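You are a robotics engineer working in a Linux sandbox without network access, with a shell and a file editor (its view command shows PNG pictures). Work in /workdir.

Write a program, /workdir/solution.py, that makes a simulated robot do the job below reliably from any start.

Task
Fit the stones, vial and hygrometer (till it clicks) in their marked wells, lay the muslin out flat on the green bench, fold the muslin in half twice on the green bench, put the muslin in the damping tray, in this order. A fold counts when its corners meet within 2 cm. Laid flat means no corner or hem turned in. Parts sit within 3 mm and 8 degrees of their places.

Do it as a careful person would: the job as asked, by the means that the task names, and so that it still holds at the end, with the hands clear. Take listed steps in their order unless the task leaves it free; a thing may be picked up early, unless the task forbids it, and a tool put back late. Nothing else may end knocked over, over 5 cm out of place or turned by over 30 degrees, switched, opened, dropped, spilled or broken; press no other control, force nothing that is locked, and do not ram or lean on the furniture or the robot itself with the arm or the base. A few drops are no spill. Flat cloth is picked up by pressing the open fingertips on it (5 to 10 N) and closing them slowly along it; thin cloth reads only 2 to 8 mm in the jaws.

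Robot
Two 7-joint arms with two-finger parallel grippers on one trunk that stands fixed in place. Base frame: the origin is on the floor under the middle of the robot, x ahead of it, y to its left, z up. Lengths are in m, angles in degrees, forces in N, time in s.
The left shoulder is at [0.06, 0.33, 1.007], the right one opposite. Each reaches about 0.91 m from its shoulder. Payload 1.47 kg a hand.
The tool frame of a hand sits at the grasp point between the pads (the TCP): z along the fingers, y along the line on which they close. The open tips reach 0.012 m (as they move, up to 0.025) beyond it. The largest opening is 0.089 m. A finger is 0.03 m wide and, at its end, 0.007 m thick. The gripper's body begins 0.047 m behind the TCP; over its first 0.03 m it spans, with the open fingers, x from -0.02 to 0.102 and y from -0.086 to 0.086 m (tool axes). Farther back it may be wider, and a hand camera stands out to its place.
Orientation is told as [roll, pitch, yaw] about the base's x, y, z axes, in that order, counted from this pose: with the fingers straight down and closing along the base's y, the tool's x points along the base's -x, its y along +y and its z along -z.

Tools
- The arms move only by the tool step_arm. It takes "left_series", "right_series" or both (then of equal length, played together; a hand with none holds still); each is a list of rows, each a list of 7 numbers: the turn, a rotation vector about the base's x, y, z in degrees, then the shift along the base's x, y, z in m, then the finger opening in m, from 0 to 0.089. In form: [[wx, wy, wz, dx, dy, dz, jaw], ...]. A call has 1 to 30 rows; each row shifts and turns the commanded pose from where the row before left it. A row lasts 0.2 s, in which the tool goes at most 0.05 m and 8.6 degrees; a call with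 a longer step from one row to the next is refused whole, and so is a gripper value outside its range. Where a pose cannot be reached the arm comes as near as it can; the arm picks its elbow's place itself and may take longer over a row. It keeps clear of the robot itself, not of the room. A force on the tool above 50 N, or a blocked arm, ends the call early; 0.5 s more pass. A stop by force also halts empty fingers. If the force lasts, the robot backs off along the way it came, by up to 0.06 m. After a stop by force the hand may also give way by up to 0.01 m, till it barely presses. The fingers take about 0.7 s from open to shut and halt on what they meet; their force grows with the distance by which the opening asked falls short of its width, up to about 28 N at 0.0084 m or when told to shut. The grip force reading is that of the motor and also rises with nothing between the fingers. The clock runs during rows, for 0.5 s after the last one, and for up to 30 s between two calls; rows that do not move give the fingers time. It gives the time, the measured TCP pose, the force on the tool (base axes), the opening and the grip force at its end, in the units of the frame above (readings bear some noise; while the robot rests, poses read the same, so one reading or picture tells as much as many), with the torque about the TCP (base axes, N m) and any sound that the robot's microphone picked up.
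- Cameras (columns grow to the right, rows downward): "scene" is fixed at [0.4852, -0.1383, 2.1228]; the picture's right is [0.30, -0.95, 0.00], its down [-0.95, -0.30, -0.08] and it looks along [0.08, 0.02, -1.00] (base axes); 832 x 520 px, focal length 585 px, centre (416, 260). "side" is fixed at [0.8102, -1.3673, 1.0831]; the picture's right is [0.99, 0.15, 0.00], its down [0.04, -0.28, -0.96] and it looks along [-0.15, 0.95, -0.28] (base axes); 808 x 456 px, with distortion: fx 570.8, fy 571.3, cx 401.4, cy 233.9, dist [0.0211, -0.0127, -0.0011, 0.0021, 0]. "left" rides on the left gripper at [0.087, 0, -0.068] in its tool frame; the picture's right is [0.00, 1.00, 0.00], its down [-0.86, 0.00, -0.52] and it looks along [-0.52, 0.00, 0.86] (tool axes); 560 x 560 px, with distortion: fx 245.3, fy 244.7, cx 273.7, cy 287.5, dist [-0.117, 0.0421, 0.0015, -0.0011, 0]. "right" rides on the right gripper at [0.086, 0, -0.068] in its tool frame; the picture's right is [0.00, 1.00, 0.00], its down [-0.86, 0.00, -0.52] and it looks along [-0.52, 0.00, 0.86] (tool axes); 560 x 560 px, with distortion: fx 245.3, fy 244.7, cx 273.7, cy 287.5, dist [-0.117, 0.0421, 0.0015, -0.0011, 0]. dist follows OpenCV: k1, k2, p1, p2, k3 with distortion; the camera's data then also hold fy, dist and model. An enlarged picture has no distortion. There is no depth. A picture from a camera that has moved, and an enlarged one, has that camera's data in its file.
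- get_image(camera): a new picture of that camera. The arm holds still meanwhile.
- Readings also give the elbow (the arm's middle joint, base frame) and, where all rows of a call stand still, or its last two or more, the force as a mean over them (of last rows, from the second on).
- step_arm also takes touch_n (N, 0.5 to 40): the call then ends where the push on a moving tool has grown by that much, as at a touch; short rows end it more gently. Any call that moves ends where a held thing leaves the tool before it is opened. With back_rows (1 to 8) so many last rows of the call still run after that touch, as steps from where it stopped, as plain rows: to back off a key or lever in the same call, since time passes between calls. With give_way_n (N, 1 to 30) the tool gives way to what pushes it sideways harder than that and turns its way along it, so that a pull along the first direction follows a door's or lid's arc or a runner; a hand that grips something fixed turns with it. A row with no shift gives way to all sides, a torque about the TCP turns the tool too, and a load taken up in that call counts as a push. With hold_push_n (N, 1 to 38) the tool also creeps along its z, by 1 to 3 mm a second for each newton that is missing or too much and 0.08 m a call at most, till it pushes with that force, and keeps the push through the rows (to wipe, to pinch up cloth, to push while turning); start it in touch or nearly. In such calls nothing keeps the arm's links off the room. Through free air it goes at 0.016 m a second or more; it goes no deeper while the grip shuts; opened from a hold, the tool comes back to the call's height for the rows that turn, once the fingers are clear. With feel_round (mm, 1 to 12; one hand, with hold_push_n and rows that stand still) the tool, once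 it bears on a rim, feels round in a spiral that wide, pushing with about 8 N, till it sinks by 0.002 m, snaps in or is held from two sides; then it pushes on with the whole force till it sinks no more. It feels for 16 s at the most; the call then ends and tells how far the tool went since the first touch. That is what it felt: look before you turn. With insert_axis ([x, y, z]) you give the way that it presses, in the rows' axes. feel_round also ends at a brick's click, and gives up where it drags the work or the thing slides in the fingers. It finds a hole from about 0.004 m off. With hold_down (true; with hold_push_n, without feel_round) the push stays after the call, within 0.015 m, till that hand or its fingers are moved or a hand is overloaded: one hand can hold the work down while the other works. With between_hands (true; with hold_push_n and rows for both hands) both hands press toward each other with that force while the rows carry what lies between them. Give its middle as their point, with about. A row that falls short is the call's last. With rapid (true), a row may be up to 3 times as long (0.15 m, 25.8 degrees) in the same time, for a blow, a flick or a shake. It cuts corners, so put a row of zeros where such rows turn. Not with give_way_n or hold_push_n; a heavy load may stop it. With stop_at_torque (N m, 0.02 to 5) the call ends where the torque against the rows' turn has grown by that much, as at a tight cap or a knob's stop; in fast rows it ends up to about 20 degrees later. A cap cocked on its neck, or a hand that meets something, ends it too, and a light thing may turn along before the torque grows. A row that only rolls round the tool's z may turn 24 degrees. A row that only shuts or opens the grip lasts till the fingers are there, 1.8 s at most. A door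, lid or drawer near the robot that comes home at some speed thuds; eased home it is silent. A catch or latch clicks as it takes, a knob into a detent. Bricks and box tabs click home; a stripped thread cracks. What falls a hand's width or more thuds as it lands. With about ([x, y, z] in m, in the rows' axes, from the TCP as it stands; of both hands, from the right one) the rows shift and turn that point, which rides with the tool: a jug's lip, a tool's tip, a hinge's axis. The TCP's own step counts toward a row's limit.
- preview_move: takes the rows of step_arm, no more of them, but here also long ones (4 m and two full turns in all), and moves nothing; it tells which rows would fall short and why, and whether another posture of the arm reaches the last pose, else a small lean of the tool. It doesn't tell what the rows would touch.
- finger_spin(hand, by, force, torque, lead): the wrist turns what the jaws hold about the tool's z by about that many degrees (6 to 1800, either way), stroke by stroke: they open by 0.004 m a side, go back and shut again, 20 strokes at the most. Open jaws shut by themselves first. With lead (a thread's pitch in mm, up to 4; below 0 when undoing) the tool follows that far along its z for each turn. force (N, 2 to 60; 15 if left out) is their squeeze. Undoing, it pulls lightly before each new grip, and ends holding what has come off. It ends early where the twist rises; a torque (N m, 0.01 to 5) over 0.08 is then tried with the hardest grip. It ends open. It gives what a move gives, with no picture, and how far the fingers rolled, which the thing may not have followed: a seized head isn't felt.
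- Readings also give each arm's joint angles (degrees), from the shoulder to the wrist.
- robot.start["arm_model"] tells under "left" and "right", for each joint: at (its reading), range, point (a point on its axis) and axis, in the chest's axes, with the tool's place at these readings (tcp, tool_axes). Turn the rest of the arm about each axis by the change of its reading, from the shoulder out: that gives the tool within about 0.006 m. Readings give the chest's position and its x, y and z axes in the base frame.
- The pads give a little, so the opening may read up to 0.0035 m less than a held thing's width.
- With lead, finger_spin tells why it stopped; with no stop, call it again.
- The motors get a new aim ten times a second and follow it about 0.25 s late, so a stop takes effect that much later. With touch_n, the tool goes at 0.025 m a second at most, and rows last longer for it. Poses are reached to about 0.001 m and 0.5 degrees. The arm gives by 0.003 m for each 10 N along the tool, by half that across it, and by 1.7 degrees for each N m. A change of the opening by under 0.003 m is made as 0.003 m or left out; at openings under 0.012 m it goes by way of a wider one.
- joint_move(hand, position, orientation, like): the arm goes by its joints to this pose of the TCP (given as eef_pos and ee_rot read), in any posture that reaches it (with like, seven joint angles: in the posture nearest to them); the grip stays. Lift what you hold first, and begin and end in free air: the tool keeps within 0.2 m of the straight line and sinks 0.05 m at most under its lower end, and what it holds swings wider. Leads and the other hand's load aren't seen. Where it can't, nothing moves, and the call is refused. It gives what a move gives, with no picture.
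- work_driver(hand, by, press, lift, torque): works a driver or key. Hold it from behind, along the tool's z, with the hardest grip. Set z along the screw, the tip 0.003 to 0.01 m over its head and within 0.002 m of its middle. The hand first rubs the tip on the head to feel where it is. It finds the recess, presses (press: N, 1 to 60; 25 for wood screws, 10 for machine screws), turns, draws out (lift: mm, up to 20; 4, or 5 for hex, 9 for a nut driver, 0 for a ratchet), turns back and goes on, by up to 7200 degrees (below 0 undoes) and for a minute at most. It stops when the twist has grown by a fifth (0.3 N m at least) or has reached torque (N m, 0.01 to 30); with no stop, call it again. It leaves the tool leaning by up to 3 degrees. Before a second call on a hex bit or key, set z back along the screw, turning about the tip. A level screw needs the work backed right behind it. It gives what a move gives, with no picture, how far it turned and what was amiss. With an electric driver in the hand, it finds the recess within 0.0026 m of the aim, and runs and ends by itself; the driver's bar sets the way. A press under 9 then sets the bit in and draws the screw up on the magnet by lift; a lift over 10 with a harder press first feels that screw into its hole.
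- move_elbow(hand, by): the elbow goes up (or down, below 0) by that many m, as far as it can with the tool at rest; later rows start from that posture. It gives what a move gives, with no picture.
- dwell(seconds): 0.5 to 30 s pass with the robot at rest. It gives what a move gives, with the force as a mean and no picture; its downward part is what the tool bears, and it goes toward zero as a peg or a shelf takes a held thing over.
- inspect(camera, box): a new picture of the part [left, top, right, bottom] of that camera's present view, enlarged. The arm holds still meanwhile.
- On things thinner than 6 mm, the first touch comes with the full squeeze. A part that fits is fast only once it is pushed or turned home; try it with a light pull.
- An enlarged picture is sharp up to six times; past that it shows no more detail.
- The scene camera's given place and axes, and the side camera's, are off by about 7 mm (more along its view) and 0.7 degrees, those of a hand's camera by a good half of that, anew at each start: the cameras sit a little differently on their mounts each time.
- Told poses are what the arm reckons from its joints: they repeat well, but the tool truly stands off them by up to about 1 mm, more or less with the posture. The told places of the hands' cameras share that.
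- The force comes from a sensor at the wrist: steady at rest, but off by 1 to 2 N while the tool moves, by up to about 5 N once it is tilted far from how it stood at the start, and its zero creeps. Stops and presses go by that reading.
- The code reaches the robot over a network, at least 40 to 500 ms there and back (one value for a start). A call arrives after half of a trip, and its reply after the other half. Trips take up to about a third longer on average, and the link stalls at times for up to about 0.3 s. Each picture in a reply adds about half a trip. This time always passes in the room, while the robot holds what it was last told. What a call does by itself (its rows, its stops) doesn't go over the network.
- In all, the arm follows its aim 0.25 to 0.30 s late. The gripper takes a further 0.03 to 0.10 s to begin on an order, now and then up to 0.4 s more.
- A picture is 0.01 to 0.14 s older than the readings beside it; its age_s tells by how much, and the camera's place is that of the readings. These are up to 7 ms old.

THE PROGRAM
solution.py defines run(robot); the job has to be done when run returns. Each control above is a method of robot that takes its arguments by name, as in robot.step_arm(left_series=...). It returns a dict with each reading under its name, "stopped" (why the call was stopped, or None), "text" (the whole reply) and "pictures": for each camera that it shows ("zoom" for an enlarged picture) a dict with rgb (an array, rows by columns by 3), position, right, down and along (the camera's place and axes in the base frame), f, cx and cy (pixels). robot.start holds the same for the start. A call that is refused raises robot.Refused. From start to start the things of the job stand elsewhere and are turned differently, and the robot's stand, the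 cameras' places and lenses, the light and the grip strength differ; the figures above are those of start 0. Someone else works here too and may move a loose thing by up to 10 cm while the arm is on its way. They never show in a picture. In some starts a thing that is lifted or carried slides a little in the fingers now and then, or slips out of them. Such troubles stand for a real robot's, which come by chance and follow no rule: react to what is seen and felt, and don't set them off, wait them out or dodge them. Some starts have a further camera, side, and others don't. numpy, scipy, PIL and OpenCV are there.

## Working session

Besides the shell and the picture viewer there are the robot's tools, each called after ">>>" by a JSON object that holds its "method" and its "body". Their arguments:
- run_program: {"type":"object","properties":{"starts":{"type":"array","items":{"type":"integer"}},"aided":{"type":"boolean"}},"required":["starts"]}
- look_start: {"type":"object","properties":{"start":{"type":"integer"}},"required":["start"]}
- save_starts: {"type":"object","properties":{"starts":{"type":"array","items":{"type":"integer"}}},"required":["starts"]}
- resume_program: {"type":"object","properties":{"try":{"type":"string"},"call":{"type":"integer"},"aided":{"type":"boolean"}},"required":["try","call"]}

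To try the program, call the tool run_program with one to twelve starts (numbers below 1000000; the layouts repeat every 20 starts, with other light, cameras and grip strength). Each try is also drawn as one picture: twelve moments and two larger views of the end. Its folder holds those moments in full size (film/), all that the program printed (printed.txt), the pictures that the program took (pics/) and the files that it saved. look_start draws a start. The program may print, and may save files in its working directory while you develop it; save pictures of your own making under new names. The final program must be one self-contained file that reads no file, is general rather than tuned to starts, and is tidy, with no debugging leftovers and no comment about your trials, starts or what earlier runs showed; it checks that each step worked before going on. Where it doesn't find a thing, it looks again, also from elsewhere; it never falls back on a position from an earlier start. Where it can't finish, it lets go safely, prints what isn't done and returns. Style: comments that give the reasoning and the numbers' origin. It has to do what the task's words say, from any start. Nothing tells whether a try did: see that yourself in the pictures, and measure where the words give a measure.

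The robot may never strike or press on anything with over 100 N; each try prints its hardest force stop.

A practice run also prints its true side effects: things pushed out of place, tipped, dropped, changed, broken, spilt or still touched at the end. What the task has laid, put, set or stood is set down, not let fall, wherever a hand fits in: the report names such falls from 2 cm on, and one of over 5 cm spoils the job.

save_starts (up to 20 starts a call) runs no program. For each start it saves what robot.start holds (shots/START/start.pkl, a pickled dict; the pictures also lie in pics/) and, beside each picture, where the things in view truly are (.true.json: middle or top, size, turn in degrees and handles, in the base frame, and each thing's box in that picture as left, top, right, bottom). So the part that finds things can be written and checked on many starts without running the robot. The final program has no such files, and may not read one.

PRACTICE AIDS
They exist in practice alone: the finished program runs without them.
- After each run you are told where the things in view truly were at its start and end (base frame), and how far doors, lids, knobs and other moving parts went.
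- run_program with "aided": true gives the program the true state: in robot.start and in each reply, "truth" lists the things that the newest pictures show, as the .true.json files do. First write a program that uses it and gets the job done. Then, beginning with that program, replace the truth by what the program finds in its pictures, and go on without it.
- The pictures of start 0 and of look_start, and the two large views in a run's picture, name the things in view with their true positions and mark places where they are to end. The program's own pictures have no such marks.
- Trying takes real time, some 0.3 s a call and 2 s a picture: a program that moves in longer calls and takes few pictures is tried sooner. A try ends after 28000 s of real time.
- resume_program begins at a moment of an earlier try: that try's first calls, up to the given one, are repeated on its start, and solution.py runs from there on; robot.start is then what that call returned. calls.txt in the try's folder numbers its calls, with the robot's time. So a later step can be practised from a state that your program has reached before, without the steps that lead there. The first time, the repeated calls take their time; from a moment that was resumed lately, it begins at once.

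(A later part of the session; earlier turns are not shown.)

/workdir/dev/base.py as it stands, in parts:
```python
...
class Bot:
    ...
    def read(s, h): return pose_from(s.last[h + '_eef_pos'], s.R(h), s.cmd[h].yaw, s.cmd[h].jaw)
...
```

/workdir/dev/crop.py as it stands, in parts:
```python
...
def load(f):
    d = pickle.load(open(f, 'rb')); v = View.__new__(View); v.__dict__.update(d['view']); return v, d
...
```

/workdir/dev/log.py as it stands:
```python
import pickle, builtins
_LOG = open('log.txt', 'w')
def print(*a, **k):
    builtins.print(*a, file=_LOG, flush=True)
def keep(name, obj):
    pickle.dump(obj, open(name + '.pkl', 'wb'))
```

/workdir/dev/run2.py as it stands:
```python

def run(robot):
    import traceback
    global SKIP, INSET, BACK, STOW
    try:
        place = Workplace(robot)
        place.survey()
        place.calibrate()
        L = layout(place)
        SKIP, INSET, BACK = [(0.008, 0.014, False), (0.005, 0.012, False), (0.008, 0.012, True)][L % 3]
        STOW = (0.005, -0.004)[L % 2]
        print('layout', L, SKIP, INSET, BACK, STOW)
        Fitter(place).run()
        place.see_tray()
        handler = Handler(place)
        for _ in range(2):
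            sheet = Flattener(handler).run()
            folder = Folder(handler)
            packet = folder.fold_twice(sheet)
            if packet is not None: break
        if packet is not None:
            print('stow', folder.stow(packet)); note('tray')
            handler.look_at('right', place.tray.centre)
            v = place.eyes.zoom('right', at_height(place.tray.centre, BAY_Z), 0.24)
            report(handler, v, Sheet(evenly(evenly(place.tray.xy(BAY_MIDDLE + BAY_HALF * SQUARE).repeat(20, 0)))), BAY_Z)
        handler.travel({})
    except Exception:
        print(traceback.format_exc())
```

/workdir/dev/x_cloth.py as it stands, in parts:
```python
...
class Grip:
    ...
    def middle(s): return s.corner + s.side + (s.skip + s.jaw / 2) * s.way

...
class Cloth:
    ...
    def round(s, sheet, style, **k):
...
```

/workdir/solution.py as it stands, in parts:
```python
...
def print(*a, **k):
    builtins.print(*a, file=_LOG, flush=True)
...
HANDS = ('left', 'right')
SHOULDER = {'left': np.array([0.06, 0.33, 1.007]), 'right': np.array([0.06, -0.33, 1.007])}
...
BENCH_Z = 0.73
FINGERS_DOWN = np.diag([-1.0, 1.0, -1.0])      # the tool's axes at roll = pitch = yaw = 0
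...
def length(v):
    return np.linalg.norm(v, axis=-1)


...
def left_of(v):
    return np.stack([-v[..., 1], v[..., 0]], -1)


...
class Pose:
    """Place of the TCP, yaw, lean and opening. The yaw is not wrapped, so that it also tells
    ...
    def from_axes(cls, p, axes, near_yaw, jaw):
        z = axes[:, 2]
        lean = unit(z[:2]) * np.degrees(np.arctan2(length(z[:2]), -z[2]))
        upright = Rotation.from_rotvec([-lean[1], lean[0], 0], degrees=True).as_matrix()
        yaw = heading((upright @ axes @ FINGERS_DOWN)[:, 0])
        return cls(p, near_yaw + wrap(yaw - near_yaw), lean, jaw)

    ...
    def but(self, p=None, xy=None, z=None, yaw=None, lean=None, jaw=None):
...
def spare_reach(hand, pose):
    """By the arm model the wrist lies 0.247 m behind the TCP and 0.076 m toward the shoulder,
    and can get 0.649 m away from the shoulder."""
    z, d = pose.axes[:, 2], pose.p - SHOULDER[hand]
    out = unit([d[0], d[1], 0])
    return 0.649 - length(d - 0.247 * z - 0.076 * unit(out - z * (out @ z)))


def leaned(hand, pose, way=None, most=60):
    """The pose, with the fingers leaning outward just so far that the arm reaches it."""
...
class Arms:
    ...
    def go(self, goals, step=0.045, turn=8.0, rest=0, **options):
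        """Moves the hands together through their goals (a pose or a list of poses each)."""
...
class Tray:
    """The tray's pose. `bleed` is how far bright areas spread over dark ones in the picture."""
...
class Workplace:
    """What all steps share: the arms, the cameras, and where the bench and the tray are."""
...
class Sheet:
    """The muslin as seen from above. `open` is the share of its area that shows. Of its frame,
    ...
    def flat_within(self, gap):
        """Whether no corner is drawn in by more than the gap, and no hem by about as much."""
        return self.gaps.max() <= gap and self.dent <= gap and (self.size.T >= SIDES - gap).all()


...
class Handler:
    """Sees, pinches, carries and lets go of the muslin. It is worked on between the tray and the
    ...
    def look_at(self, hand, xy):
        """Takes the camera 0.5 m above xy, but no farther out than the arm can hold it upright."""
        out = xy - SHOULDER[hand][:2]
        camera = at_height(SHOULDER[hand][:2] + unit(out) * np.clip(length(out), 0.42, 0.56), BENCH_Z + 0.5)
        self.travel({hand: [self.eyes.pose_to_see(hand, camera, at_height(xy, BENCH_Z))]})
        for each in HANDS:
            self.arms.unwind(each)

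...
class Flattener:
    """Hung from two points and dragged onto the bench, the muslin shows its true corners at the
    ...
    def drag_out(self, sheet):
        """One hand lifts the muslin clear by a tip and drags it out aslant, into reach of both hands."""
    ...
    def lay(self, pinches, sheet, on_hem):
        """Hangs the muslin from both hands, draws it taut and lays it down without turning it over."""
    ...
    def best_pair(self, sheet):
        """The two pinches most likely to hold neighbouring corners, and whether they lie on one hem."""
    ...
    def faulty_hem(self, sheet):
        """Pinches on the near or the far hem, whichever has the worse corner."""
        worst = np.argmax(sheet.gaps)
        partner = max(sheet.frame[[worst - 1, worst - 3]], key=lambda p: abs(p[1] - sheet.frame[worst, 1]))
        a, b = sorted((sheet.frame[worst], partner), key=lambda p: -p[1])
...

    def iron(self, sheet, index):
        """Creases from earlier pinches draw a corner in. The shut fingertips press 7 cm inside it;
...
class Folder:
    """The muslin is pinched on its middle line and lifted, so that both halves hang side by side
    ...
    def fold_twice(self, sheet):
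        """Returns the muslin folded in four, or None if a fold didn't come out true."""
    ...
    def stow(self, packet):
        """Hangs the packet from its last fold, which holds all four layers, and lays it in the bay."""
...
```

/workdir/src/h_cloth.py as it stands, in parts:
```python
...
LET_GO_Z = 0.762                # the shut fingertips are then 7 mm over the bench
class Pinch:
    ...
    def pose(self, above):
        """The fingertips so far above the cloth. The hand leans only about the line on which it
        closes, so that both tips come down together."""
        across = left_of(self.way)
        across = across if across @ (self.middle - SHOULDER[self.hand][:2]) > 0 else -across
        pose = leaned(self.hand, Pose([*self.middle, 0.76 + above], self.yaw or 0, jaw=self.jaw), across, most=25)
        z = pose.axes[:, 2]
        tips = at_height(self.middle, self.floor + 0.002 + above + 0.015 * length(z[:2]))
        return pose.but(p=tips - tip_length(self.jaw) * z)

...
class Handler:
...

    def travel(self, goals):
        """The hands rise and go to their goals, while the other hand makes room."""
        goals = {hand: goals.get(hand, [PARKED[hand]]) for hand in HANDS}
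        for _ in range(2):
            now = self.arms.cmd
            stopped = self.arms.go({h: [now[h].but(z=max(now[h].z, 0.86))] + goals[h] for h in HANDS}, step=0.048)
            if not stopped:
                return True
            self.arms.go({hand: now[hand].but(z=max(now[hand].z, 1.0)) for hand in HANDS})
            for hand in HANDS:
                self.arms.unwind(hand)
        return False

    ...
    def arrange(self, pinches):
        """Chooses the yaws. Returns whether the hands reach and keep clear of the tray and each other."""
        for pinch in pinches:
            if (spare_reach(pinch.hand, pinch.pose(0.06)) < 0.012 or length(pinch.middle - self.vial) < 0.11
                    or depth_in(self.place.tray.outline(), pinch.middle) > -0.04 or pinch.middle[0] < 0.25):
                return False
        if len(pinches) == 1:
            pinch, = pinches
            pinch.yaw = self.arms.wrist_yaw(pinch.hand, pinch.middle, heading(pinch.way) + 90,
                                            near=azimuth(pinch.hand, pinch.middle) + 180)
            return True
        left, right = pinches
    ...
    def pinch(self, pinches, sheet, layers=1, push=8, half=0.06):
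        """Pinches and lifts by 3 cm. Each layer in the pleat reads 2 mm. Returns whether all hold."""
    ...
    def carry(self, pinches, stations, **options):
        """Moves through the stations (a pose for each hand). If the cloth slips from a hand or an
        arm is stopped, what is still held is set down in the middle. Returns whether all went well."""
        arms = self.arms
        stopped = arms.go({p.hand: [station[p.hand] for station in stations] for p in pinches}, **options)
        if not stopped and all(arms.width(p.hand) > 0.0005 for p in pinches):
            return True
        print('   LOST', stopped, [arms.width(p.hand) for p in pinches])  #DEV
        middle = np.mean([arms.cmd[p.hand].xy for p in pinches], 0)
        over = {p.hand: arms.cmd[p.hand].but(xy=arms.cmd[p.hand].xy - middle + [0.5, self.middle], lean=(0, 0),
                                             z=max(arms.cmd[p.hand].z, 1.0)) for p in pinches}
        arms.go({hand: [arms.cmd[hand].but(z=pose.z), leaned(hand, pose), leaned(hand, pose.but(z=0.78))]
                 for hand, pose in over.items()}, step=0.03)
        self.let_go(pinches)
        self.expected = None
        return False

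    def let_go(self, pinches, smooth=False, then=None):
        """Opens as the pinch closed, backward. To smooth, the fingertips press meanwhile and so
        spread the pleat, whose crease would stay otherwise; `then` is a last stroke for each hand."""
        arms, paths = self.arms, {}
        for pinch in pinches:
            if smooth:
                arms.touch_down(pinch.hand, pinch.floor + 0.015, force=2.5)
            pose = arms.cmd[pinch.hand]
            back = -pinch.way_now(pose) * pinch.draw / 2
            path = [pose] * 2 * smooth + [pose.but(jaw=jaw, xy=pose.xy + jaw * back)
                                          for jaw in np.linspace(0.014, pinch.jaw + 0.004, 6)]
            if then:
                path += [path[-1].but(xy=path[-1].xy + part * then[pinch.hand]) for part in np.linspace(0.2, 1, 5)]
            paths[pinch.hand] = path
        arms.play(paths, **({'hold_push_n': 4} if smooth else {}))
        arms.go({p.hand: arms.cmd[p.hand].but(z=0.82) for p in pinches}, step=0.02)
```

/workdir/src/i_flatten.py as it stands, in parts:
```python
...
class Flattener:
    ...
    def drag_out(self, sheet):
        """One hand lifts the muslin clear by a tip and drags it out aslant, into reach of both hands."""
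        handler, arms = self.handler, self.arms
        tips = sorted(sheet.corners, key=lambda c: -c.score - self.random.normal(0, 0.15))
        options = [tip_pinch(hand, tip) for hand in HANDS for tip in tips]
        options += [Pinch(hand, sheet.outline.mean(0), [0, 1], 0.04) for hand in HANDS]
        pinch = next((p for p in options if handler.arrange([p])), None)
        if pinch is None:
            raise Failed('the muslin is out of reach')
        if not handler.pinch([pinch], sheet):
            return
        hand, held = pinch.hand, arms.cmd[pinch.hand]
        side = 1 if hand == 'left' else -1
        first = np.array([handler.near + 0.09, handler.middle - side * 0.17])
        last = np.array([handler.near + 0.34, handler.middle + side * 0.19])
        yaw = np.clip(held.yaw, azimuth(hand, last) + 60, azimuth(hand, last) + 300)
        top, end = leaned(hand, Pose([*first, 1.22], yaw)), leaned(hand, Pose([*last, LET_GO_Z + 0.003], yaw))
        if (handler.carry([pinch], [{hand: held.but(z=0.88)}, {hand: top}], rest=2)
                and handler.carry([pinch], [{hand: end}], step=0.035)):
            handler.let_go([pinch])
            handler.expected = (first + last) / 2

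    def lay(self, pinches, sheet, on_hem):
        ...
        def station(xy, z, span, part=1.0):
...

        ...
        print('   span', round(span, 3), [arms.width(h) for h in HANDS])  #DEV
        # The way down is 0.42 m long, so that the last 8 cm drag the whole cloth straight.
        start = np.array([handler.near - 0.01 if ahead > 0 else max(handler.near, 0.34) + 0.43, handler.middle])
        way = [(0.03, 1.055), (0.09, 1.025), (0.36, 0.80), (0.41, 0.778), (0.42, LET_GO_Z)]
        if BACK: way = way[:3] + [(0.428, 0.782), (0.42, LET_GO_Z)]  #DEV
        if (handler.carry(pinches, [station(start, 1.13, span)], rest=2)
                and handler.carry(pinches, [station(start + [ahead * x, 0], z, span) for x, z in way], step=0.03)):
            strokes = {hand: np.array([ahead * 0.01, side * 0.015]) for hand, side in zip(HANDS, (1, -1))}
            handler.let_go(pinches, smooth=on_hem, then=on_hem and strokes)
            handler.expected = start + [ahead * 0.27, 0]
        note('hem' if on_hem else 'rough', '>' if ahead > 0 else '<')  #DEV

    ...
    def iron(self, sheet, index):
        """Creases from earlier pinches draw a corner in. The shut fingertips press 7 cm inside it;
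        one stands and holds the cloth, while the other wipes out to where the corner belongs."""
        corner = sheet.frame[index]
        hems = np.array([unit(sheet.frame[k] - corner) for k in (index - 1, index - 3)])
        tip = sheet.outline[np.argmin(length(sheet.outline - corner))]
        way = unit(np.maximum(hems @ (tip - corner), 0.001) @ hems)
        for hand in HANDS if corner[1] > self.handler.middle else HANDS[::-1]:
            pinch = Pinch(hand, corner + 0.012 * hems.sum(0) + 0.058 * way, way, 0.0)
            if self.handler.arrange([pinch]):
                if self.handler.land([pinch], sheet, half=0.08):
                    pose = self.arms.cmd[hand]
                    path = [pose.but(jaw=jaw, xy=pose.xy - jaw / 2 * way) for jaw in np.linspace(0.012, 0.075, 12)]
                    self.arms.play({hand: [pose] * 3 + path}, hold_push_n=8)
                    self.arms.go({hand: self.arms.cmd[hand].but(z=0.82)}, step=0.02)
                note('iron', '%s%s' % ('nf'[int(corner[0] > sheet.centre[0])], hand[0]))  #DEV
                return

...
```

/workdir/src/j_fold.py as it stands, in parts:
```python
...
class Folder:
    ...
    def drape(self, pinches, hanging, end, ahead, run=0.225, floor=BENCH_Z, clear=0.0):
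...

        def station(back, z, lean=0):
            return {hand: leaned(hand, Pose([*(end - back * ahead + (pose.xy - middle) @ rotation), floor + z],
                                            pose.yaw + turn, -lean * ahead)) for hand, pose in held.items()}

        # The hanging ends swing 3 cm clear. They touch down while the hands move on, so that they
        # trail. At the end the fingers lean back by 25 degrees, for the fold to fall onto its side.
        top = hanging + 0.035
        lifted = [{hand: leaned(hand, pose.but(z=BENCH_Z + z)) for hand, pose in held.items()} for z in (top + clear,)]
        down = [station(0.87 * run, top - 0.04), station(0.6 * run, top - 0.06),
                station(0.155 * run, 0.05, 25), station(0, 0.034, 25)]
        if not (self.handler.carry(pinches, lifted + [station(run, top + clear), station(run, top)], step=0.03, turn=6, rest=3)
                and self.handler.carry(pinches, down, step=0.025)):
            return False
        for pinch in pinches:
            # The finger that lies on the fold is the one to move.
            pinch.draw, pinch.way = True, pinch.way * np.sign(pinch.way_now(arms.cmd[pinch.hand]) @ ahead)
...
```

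```bash
cd /workdir; cat > dev/mock.py <<'EOF'
import os, sys, glob, pickle, traceback
src = open('solution.py').read(); os.makedirs('/tmp/mock', exist_ok=True)
looks = {f[5:-4]: pickle.load(open(f, 'rb'))['outline'] for f in sorted(glob.glob('runs/01[678]*/look*.pkl') + glob.glob(sys.argv[1] + '/look*.pkl' if len(sys.argv) > 1 else 'none'))}
start = pickle.load(open('shots/7/start.pkl', 'rb')); os.chdir('/tmp/mock')
exec(src)
import builtins
SKIP, INSET, BACK, STOW = 0.008, 0.014, False, 0.005
class Robot:
    class Refused(Exception): pass
    def __init__(s):
        s.start = start; s.r = dict(start); s.t = 0; s.short = []
    def step_arm(s, touch_n=None, hold_push_n=None, **series):
        r = dict(s.r, stopped=None, text='')
        for k, rows in series.items():
            h = k.split('_')[0]; p = np.array(r[h + '_eef_pos']); R = Rotation.from_euler('xyz', r[h + '_ee_rot'], degrees=True)
            assert len(rows) <= 30
            for n, row in enumerate(rows):
                assert length(row[3:6]) <= 0.05 and length(row[:3]) <= 8.6 and np.isfinite(row).all(), row
                p = p + row[3:6]; R = Rotation.from_rotvec(row[:3], degrees=True) * R
                q = Pose.from_axes(p, R.as_matrix() @ FINGERS_DOWN, 0, 0)
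                if spare_reach(h, q) < 0.003: s.short.append((h, p.round(2), q.lean.round(), round(spare_reach(h, q), 3)))
                r[h + '_width'] = max(row[6], 0.004)
                if touch_n and (p[2] < 0.756 or (len(series) == 2 and n == 6)): r['stopped'] = 'touch'; break
            r[h + '_eef_pos'] = p; r[h + '_ee_rot'] = R.as_euler('xyz', degrees=True)
        s.r = r; return r
def make(mid=None):
    robot = Robot(); place = Workplace(robot)
    place.bench = np.array([[0.19, -0.77], [0.97, -0.77], [0.97, 0.18], [0.74, 0.41], [0.19, 0.41]]); place.tray = Tray(0.39, -0.42, 163)
    place.see_tray = lambda: None
    h = Handler(place); h.shift_seen = lambda *a: np.zeros(2)
    return robot, h
for name, outline in looks.items():
    robot, h = make(); sheet = Sheet(outline); f = Flattener(h)
    h.look_at('right', sheet.centre); what = ''
    try:
        if sheet.open > 0.93 and sheet.flat_within(0.028):
            for k in range(4): f.iron(sheet, k)
            pair = f.faulty_hem(sheet); what += 'mend ' if pair else 'NOMEND '
            if pair: f.lay(pair[0], sheet, True)
            strip = Sheet(looks['016_start2/look2']); packet = Sheet(looks['016_start2/look3']); seq = iter([strip, packet])
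            def look(): s = next(seq); h.look_at('right', s.centre); return s
            h.look = look; F = Folder(h); F.halved = lambda *a: True
            what += ' fold %s' % (F.fold_twice(sheet) is not None) + ' stow %s' % F.stow(packet)
        else:
            pair = f.best_pair(sheet)
            if pair: f.lay(pair[0], sheet, pair[1]); what += ('hem ' if pair[1] else 'rough ') + str([(p.middle.round(2).tolist(), round(p.yaw)) for p in pair[0]])
            else: what += 'one'
            f.drag_out(sheet)
    except Exception: builtins.print(traceback.format_exc())
    builtins.print(name[4:], '%.2f' % sheet.open, what, 'SHORT %d %s' % (len(robot.short), min(robot.short, key=lambda s: s[3])) if robot.short else '')
EOF
python dev/mock.py 2>&1 | cut -c1-220 | head -90
```

```text
Traceback (most recent call last):
  File "/workdir/dev/mock.py", line 46, in <module>
    if pair: f.lay(pair[0], sheet, pair[1]); what += ('hem ' if pair[1] else 'rough ') + str([(p.middle.round(2).tolist(), round(p.yaw)) for p in pair[0]])
             ~~~~~^^^^^^^^^^^^^^^^^^^^^^^^^
  File "<string>", line 1245, in lay
  File "<string>", line 1159, in let_go
TypeError: can't multiply sequence by non-int of type 'numpy.bool'

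start2/look1 0.97  
Traceback (most recent call last):
  File "/workdir/dev/mock.py", line 46, in <module>
    if pair: f.lay(pair[0], sheet, pair[1]); what += ('hem ' if pair[1] else 'rough ') + str([(p.middle.round(2).tolist(), round(p.yaw)) for p in pair[0]])
             ~~~~~^^^^^^^^^^^^^^^^^^^^^^^^^
  File "<string>", line 1245, in lay
  File "<string>", line 1159, in let_go
TypeError: can't multiply sequence by non-int of type 'numpy.bool'

start2/look2 0.52  
start2/look3 0.28 one 
start0/look1 0.22 one 
Traceback (most recent call last):
  File "/workdir/dev/mock.py", line 46, in <module>
    if pair: f.lay(pair[0], sheet, pair[1]); what += ('hem ' if pair[1] else 'rough ') + str([(p.middle.round(2).tolist(), round(p.yaw)) for p in pair[0]])
             ~~~~~^^^^^^^^^^^^^^^^^^^^^^^^^
  File "<string>", line 1245, in lay
  File "<string>", line 1159, in let_go
TypeError: can't multiply sequence by non-int of type 'numpy.bool'

start0/look2 0.25  
Traceback (most recent call last):
  File "/workdir/dev/mock.py", line 46, in <module>
    if pair: f.lay(pair[0], sheet, pair[1]); what += ('hem ' if pair[1] else 'rough ') + str([(p.middle.round(2).tolist(), round(p.yaw)) for p in pair[0]])
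             ~~~~~^^^^^^^^^^^^^^^^^^^^^^^^^
  File "<string>", line 1245, in lay
  File "<string>", line 1159, in let_go
TypeError: can't multiply sequence by non-int of type 'numpy.bool'

start0/look3 0.51  
Traceback (most recent call last):
  File "/workdir/dev/mock.py", line 46, in <module>
    if pair: f.lay(pair[0], sheet, pair[1]); what += ('hem ' if pair[1] else 'rough ') + str([(p.middle.round(2).tolist(), round(p.yaw)) for p in pair[0]])
             ~~~~~^^^^^^^^^^^^^^^^^^^^^^^^^
  File "<string>", line 1245, in lay
  File "<string>", line 1159, in let_go
TypeError: can't multiply sequence by non-int of type 'numpy.bool'

start0/look4 0.38  
Traceback (most recent call last):
  File "/workdir/dev/mock.py", line 46, in <module>
    if pair: f.lay(pair[0], sheet, pair[1]); what += ('hem ' if pair[1] else 'rough ') + str([(p.middle.round(2).tolist(), round(p.yaw)) for p in pair[0]])
             ~~~~~^^^^^^^^^^^^^^^^^^^^^^^^^
  File "<string>", line 1245, in lay
  File "<string>", line 1159, in let_go
TypeError: can't multiply sequence by non-int of type 'numpy.bool'

start0/look5 0.41  SHORT 5 ('right', array([ 0.75, -0.11,  0.85]), array([-0., -0.]), np.float64(-0.005))
Traceback (most recent call last):
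  File "/workdir/dev/mock.py", line 46, in <module>
    if pair: f.lay(pair[0], sheet, pair[1]); what += ('hem ' if pair[1] else 'rough ') + str([(p.middle.round(2).tolist(), round(p.yaw)) for p in pair[0]])
             ~~~~~^^^^^^^^^^^^^^^^^^^^^^^^^
  File "<string>", line 1245, in lay
  File "<string>", line 1159, in let_go
TypeError: can't multiply sequence by non-int of type 'numpy.bool'

start0/look6 0.85  
Traceback (most recent call last):
  File "/workdir/dev/mock.py", line 46, in <module>
    if pair: f.lay(pair[0], sheet, pair[1]); what += ('hem ' if pair[1] else 'rough ') + str([(p.middle.round(2).tolist(), round(p.yaw)) for p in pair[0]])
             ~~~~~^^^^^^^^^^^^^^^^^^^^^^^^^
  File "<string>", line 1245, in lay
  File "<string>", line 1159, in let_go
TypeError: can't multiply sequence by non-int of type 'numpy.bool'

start0/look7 0.90  
Traceback (most recent call last):
  File "/workdir/dev/mock.py", line 46, in <module>
    if pair: f.lay(pair[0], sheet, pair[1]); what += ('hem ' if pair[1] else 'rough ') + str([(p.middle.round(2).tolist(), round(p.yaw)) for p in pair[0]])
             ~~~~~^^^^^^^^^^^^^^^^^^^^^^^^^
  File "<string>", line 1245, in lay
  File "<string>", line 1159, in let_go
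TypeError: can't multiply sequence by non-int of type 'numpy.bool'

start0/look8 0.85  
start1/look1 0.16 one 
start1/look2 0.25 one 
Traceback (most recent call last):
  File "/workdir/dev/mock.py", line 46, in <module>
    if pair: f.lay(pair[0], sheet, pair[1]); what += ('hem ' if pair[1] else 'rough ') + str([(p.middle.round(2).tolist(), round(p.yaw)) for p in pair[0]])
             ~~~~~^^^^^^^^^^^^^^^^^^^^^^^^^
  File "<string>", line 1245, in lay
```

```bash
cd /workdir; python - <<'EOF'
s = open('src/h_cloth.py').read()
s = s.replace("path = [pose] * 2 * smooth + [pose", "path = [pose] * (2 if smooth else 0) + [pose")
s = s.replace("arms.go({p.hand: [station[p.hand] for station in stations] for p in pinches}, **options)", "arms.go({p.hand: [leaned(p.hand, each[p.hand]) for each in stations] for p in pinches}, **options)")
s = s.replace("""            now = self.arms.cmd
            stopped = self.arms.go({h: [now[h].but(z=max(now[h].z, 0.86))] + goals[h] for h in HANDS}, step=0.048)
            if not stopped:
                return True
            self.arms.go({hand: now[hand].but(z=max(now[hand].z, 1.0)) for hand in HANDS})
""", """            if not self.arms.go({hand: [self.risen(hand, 0.86)] + goals[hand] for hand in HANDS}, step=0.048):
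                return True
            self.arms.go({hand: self.risen(hand, 1.0) for hand in HANDS})
""")
s = s.replace('''    def travel(self, goals):''', '''    def risen(self, hand, z):
        now = self.arms.cmd[hand]
        return leaned(hand, now.but(z=max(now.z, z)))

    def travel(self, goals):''')
s = s.replace("arms.go({p.hand: arms.cmd[p.hand].but(z=0.82) for p in pinches}, step=0.02)", "arms.go({p.hand: self.risen(p.hand, 0.82) for p in pinches}, step=0.02)")
open('src/h_cloth.py', 'w').write(s)
s = open('src/i_flatten.py').read()
s = s.replace("top, end = leaned(hand, Pose([*first, 1.22], yaw)), leaned(hand, Pose([*last, LET_GO_Z + 0.003], yaw))", "top, end = Pose([*first, 1.22], yaw), Pose([*last, LET_GO_Z + 0.003], yaw)")
s = s.replace("self.arms.go({hand: self.arms.cmd[hand].but(z=0.82)}, step=0.02)", "self.arms.go({hand: self.handler.risen(hand, 0.82)}, step=0.02)")
s = s.replace("then=on_hem and strokes", "then=strokes if on_hem else None")
open('src/i_flatten.py', 'w').write(s)
s = open('src/j_fold.py').read()
s = s.replace("""            return {hand: leaned(hand, Pose([*(end - back * ahead + (pose.xy - middle) @ rotation), floor + z],
                                            pose.yaw + turn, -lean * ahead)) for hand, pose in held.items()}
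""", """            return {hand: Pose([*(end - back * ahead + (pose.xy - middle) @ rotation), floor + z],
                               pose.yaw + turn, -lean * ahead) for hand, pose in held.items()}
""")
s = s.replace("lifted = [{hand: leaned(hand, pose.but(z=BENCH_Z + z)) for hand, pose in held.items()} for z in (top + clear,)]", "lifted = [{hand: pose.but(z=BENCH_Z + top + clear) for hand, pose in held.items()}]")
open('src/j_fold.py', 'w').write(s)
EOF
sed -i 's/except Exception: builtins.print(traceback.format_exc())/except Exception: builtins.print(traceback.format_exc()); break/' dev/mock.py
cat dev/log.py src/[a-j]_*.py dev/report.py dev/run2.py > solution.py; python dev/mock.py 2>&1 | cut -c1-200 | head -90
```

```text
start2/look1 0.97 hem [([0.31, 0.23], 179), ([0.3, -0.03], 179)] 
start2/look2 0.52 rough [([0.47, 0.25], 307), ([0.46, -0.04], 224)] 
start2/look3 0.28 one 
start0/look1 0.22 one 
start0/look2 0.25 rough [([0.46, 0.3], 336), ([0.57, 0.04], 171)] 
start0/look3 0.51 rough [([0.63, 0.22], 219), ([0.74, -0.07], 250)] 
start0/look4 0.38 rough [([0.74, 0.22], 303), ([0.75, -0.09], 70)] 
start0/look5 0.41 rough [([0.62, 0.03], 270), ([0.73, -0.12], 123)] SHORT 3 ('right', array([ 0.75, -0.11,  0.75]), array([-0., -0.]), np.float64(0.001))
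start0/look6 0.85 hem [([0.64, 0.23], 177), ([0.63, -0.04], 177)] 
start0/look7 0.90 hem [([0.76, 0.21], 176), ([0.75, -0.07], 176)] 
start0/look8 0.85 hem [([0.77, 0.21], 178), ([0.75, -0.07], 178)] 
start1/look1 0.16 one 
start1/look2 0.25 one 
start1/look3 0.88 hem [([0.61, 0.23], 175), ([0.59, -0.06], 175)] 
start1/look4 0.87 hem [([0.72, 0.22], 179), ([0.72, -0.08], 179)] 
start1/look5 0.71 hem [([0.72, 0.23], 180), ([0.71, -0.07], 180)] 
start1/look6 0.55 hem [([0.74, 0.22], 175), ([0.72, -0.08], 175)] 
start1/look7 0.76 hem [([0.42, 0.29], 216), ([0.59, 0.06], 216)] 
start1/look8 0.86 hem [([0.72, 0.23], 179), ([0.72, -0.07], 179)] 
start2/look1 0.24 one 
start2/look2 0.47 one 
start2/look3 0.37 rough [([0.55, 0.22], 315), ([0.55, -0.05], 221)] 
start2/look4 0.38 rough [([0.55, 0.22], 320), ([0.55, -0.05], 168)] 
start2/look5 0.59 hem [([0.7, 0.23], 183), ([0.72, -0.07], 183)] 
start2/look6 0.47 rough [([0.73, 0.26], 178), ([0.57, 0.07], 94)] 
start2/look7 0.48 rough [([0.34, 0.21], 293), ([0.57, -0.07], 275)] 
start2/look8 0.46 rough [([0.72, 0.28], 280), ([0.57, 0.09], 91)] 
start3/look1 0.17 one 
start3/look2 0.34 rough [([0.42, 0.3], 193), ([0.54, 0.02], 218)] 
start3/look3 0.49 rough [([0.58, 0.15], 257), ([0.7, -0.05], 135)] 
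start3/look4 0.79 rough [([0.33, 0.21], 220), ([0.35, -0.03], 175)] 
start3/look5 0.87 hem [([0.61, 0.21], 171), ([0.57, -0.07], 171)] 
start3/look6 0.97 mend  fold True stow True 
start3/look7 0.99 mend  fold True stow True 
start3/look8 1.00 mend  fold True stow True 
start4/look1 0.16 one 
start5/look1 0.20 one 
start5/look2 0.52 rough [([0.34, 0.27], 324), ([0.53, 0.13], 284)] 
start5/look3 0.84 hem [([0.48, 0.25], 166), ([0.42, -0.01], 166)] 
start5/look4 0.89 hem [([0.61, 0.25], 182), ([0.62, -0.02], 182)] 
start5/look5 0.26 one 
start5/look6 0.30 rough [([0.68, 0.25], 252), ([0.76, -0.02], 216)] 
start5/look7 0.43 rough [([0.33, 0.27], 169), ([0.34, -0.05], 362)] 
start5/look8 0.78 hem [([0.54, 0.29], 165), ([0.46, 0.04], 165)] 
start6/look1 0.19 one 
start6/look2 0.20 one 
start6/look3 0.20 one 
start6/look4 0.20 one 
start6/look5 0.20 one 
start6/look6 0.20 one 
start6/look7 0.20 one 
start6/look8 0.21 one 
start7/look1 0.17 one 
start7/look2 0.36 rough [([0.45, 0.29], 226), ([0.43, 0.06], 136)] 
start7/look3 0.76 hem [([0.52, 0.28], 197), ([0.6, 0.0], 197)] 
start7/look4 1.00 mend  fold True stow True 
start7/look5 1.01 mend  fold True stow True 
start7/look6 1.01 mend  fold True stow True 
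start7/look7 1.01 mend  fold True stow True 
start7/look8 1.02 mend  fold True stow True 
start7/look1 1.00 mend  fold True stow True 
start7/look2 1.01 mend  fold True stow True 
start7/look3 1.02 mend  fold True stow True 
start7/look4 1.02 mend  fold True stow True 
```

```bash
cd /workdir; python - <<'EOF'
s = open('src/h_cloth.py').read()
s = s.replace("""        across = left_of(self.way)
        across = across if across @ (self.middle - SHOULDER[self.hand][:2]) > 0 else -across
        pose = leaned(self.hand, Pose([*self.middle, 0.76 + above], self.yaw or 0, jaw=self.jaw), across, most=25)
""", """        shoulder, across = SHOULDER[self.hand][:2], left_of(self.way)
        farthest = max(self.middle, self.pleat, key=lambda xy: length(xy - shoulder))
        across = across if across @ (farthest - shoulder) > 0 else -across
        pose = leaned(self.hand, Pose([*farthest, 0.76 + above], self.yaw or 0, jaw=self.jaw), across, most=25)
""")
s = s.replace("spare_reach(pinch.hand, pinch.pose(0.06)) < 0.012", "spare_reach(pinch.hand, pinch.pose(0.06)) < 0.018")
open('src/h_cloth.py', 'w').write(s)
EOF
cat dev/log.py src/[a-j]_*.py dev/report.py dev/run2.py > solution.py; python dev/mock.py 2>&1 | grep -E "SHORT|Trace|Error"
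```

```text
(no output)
```

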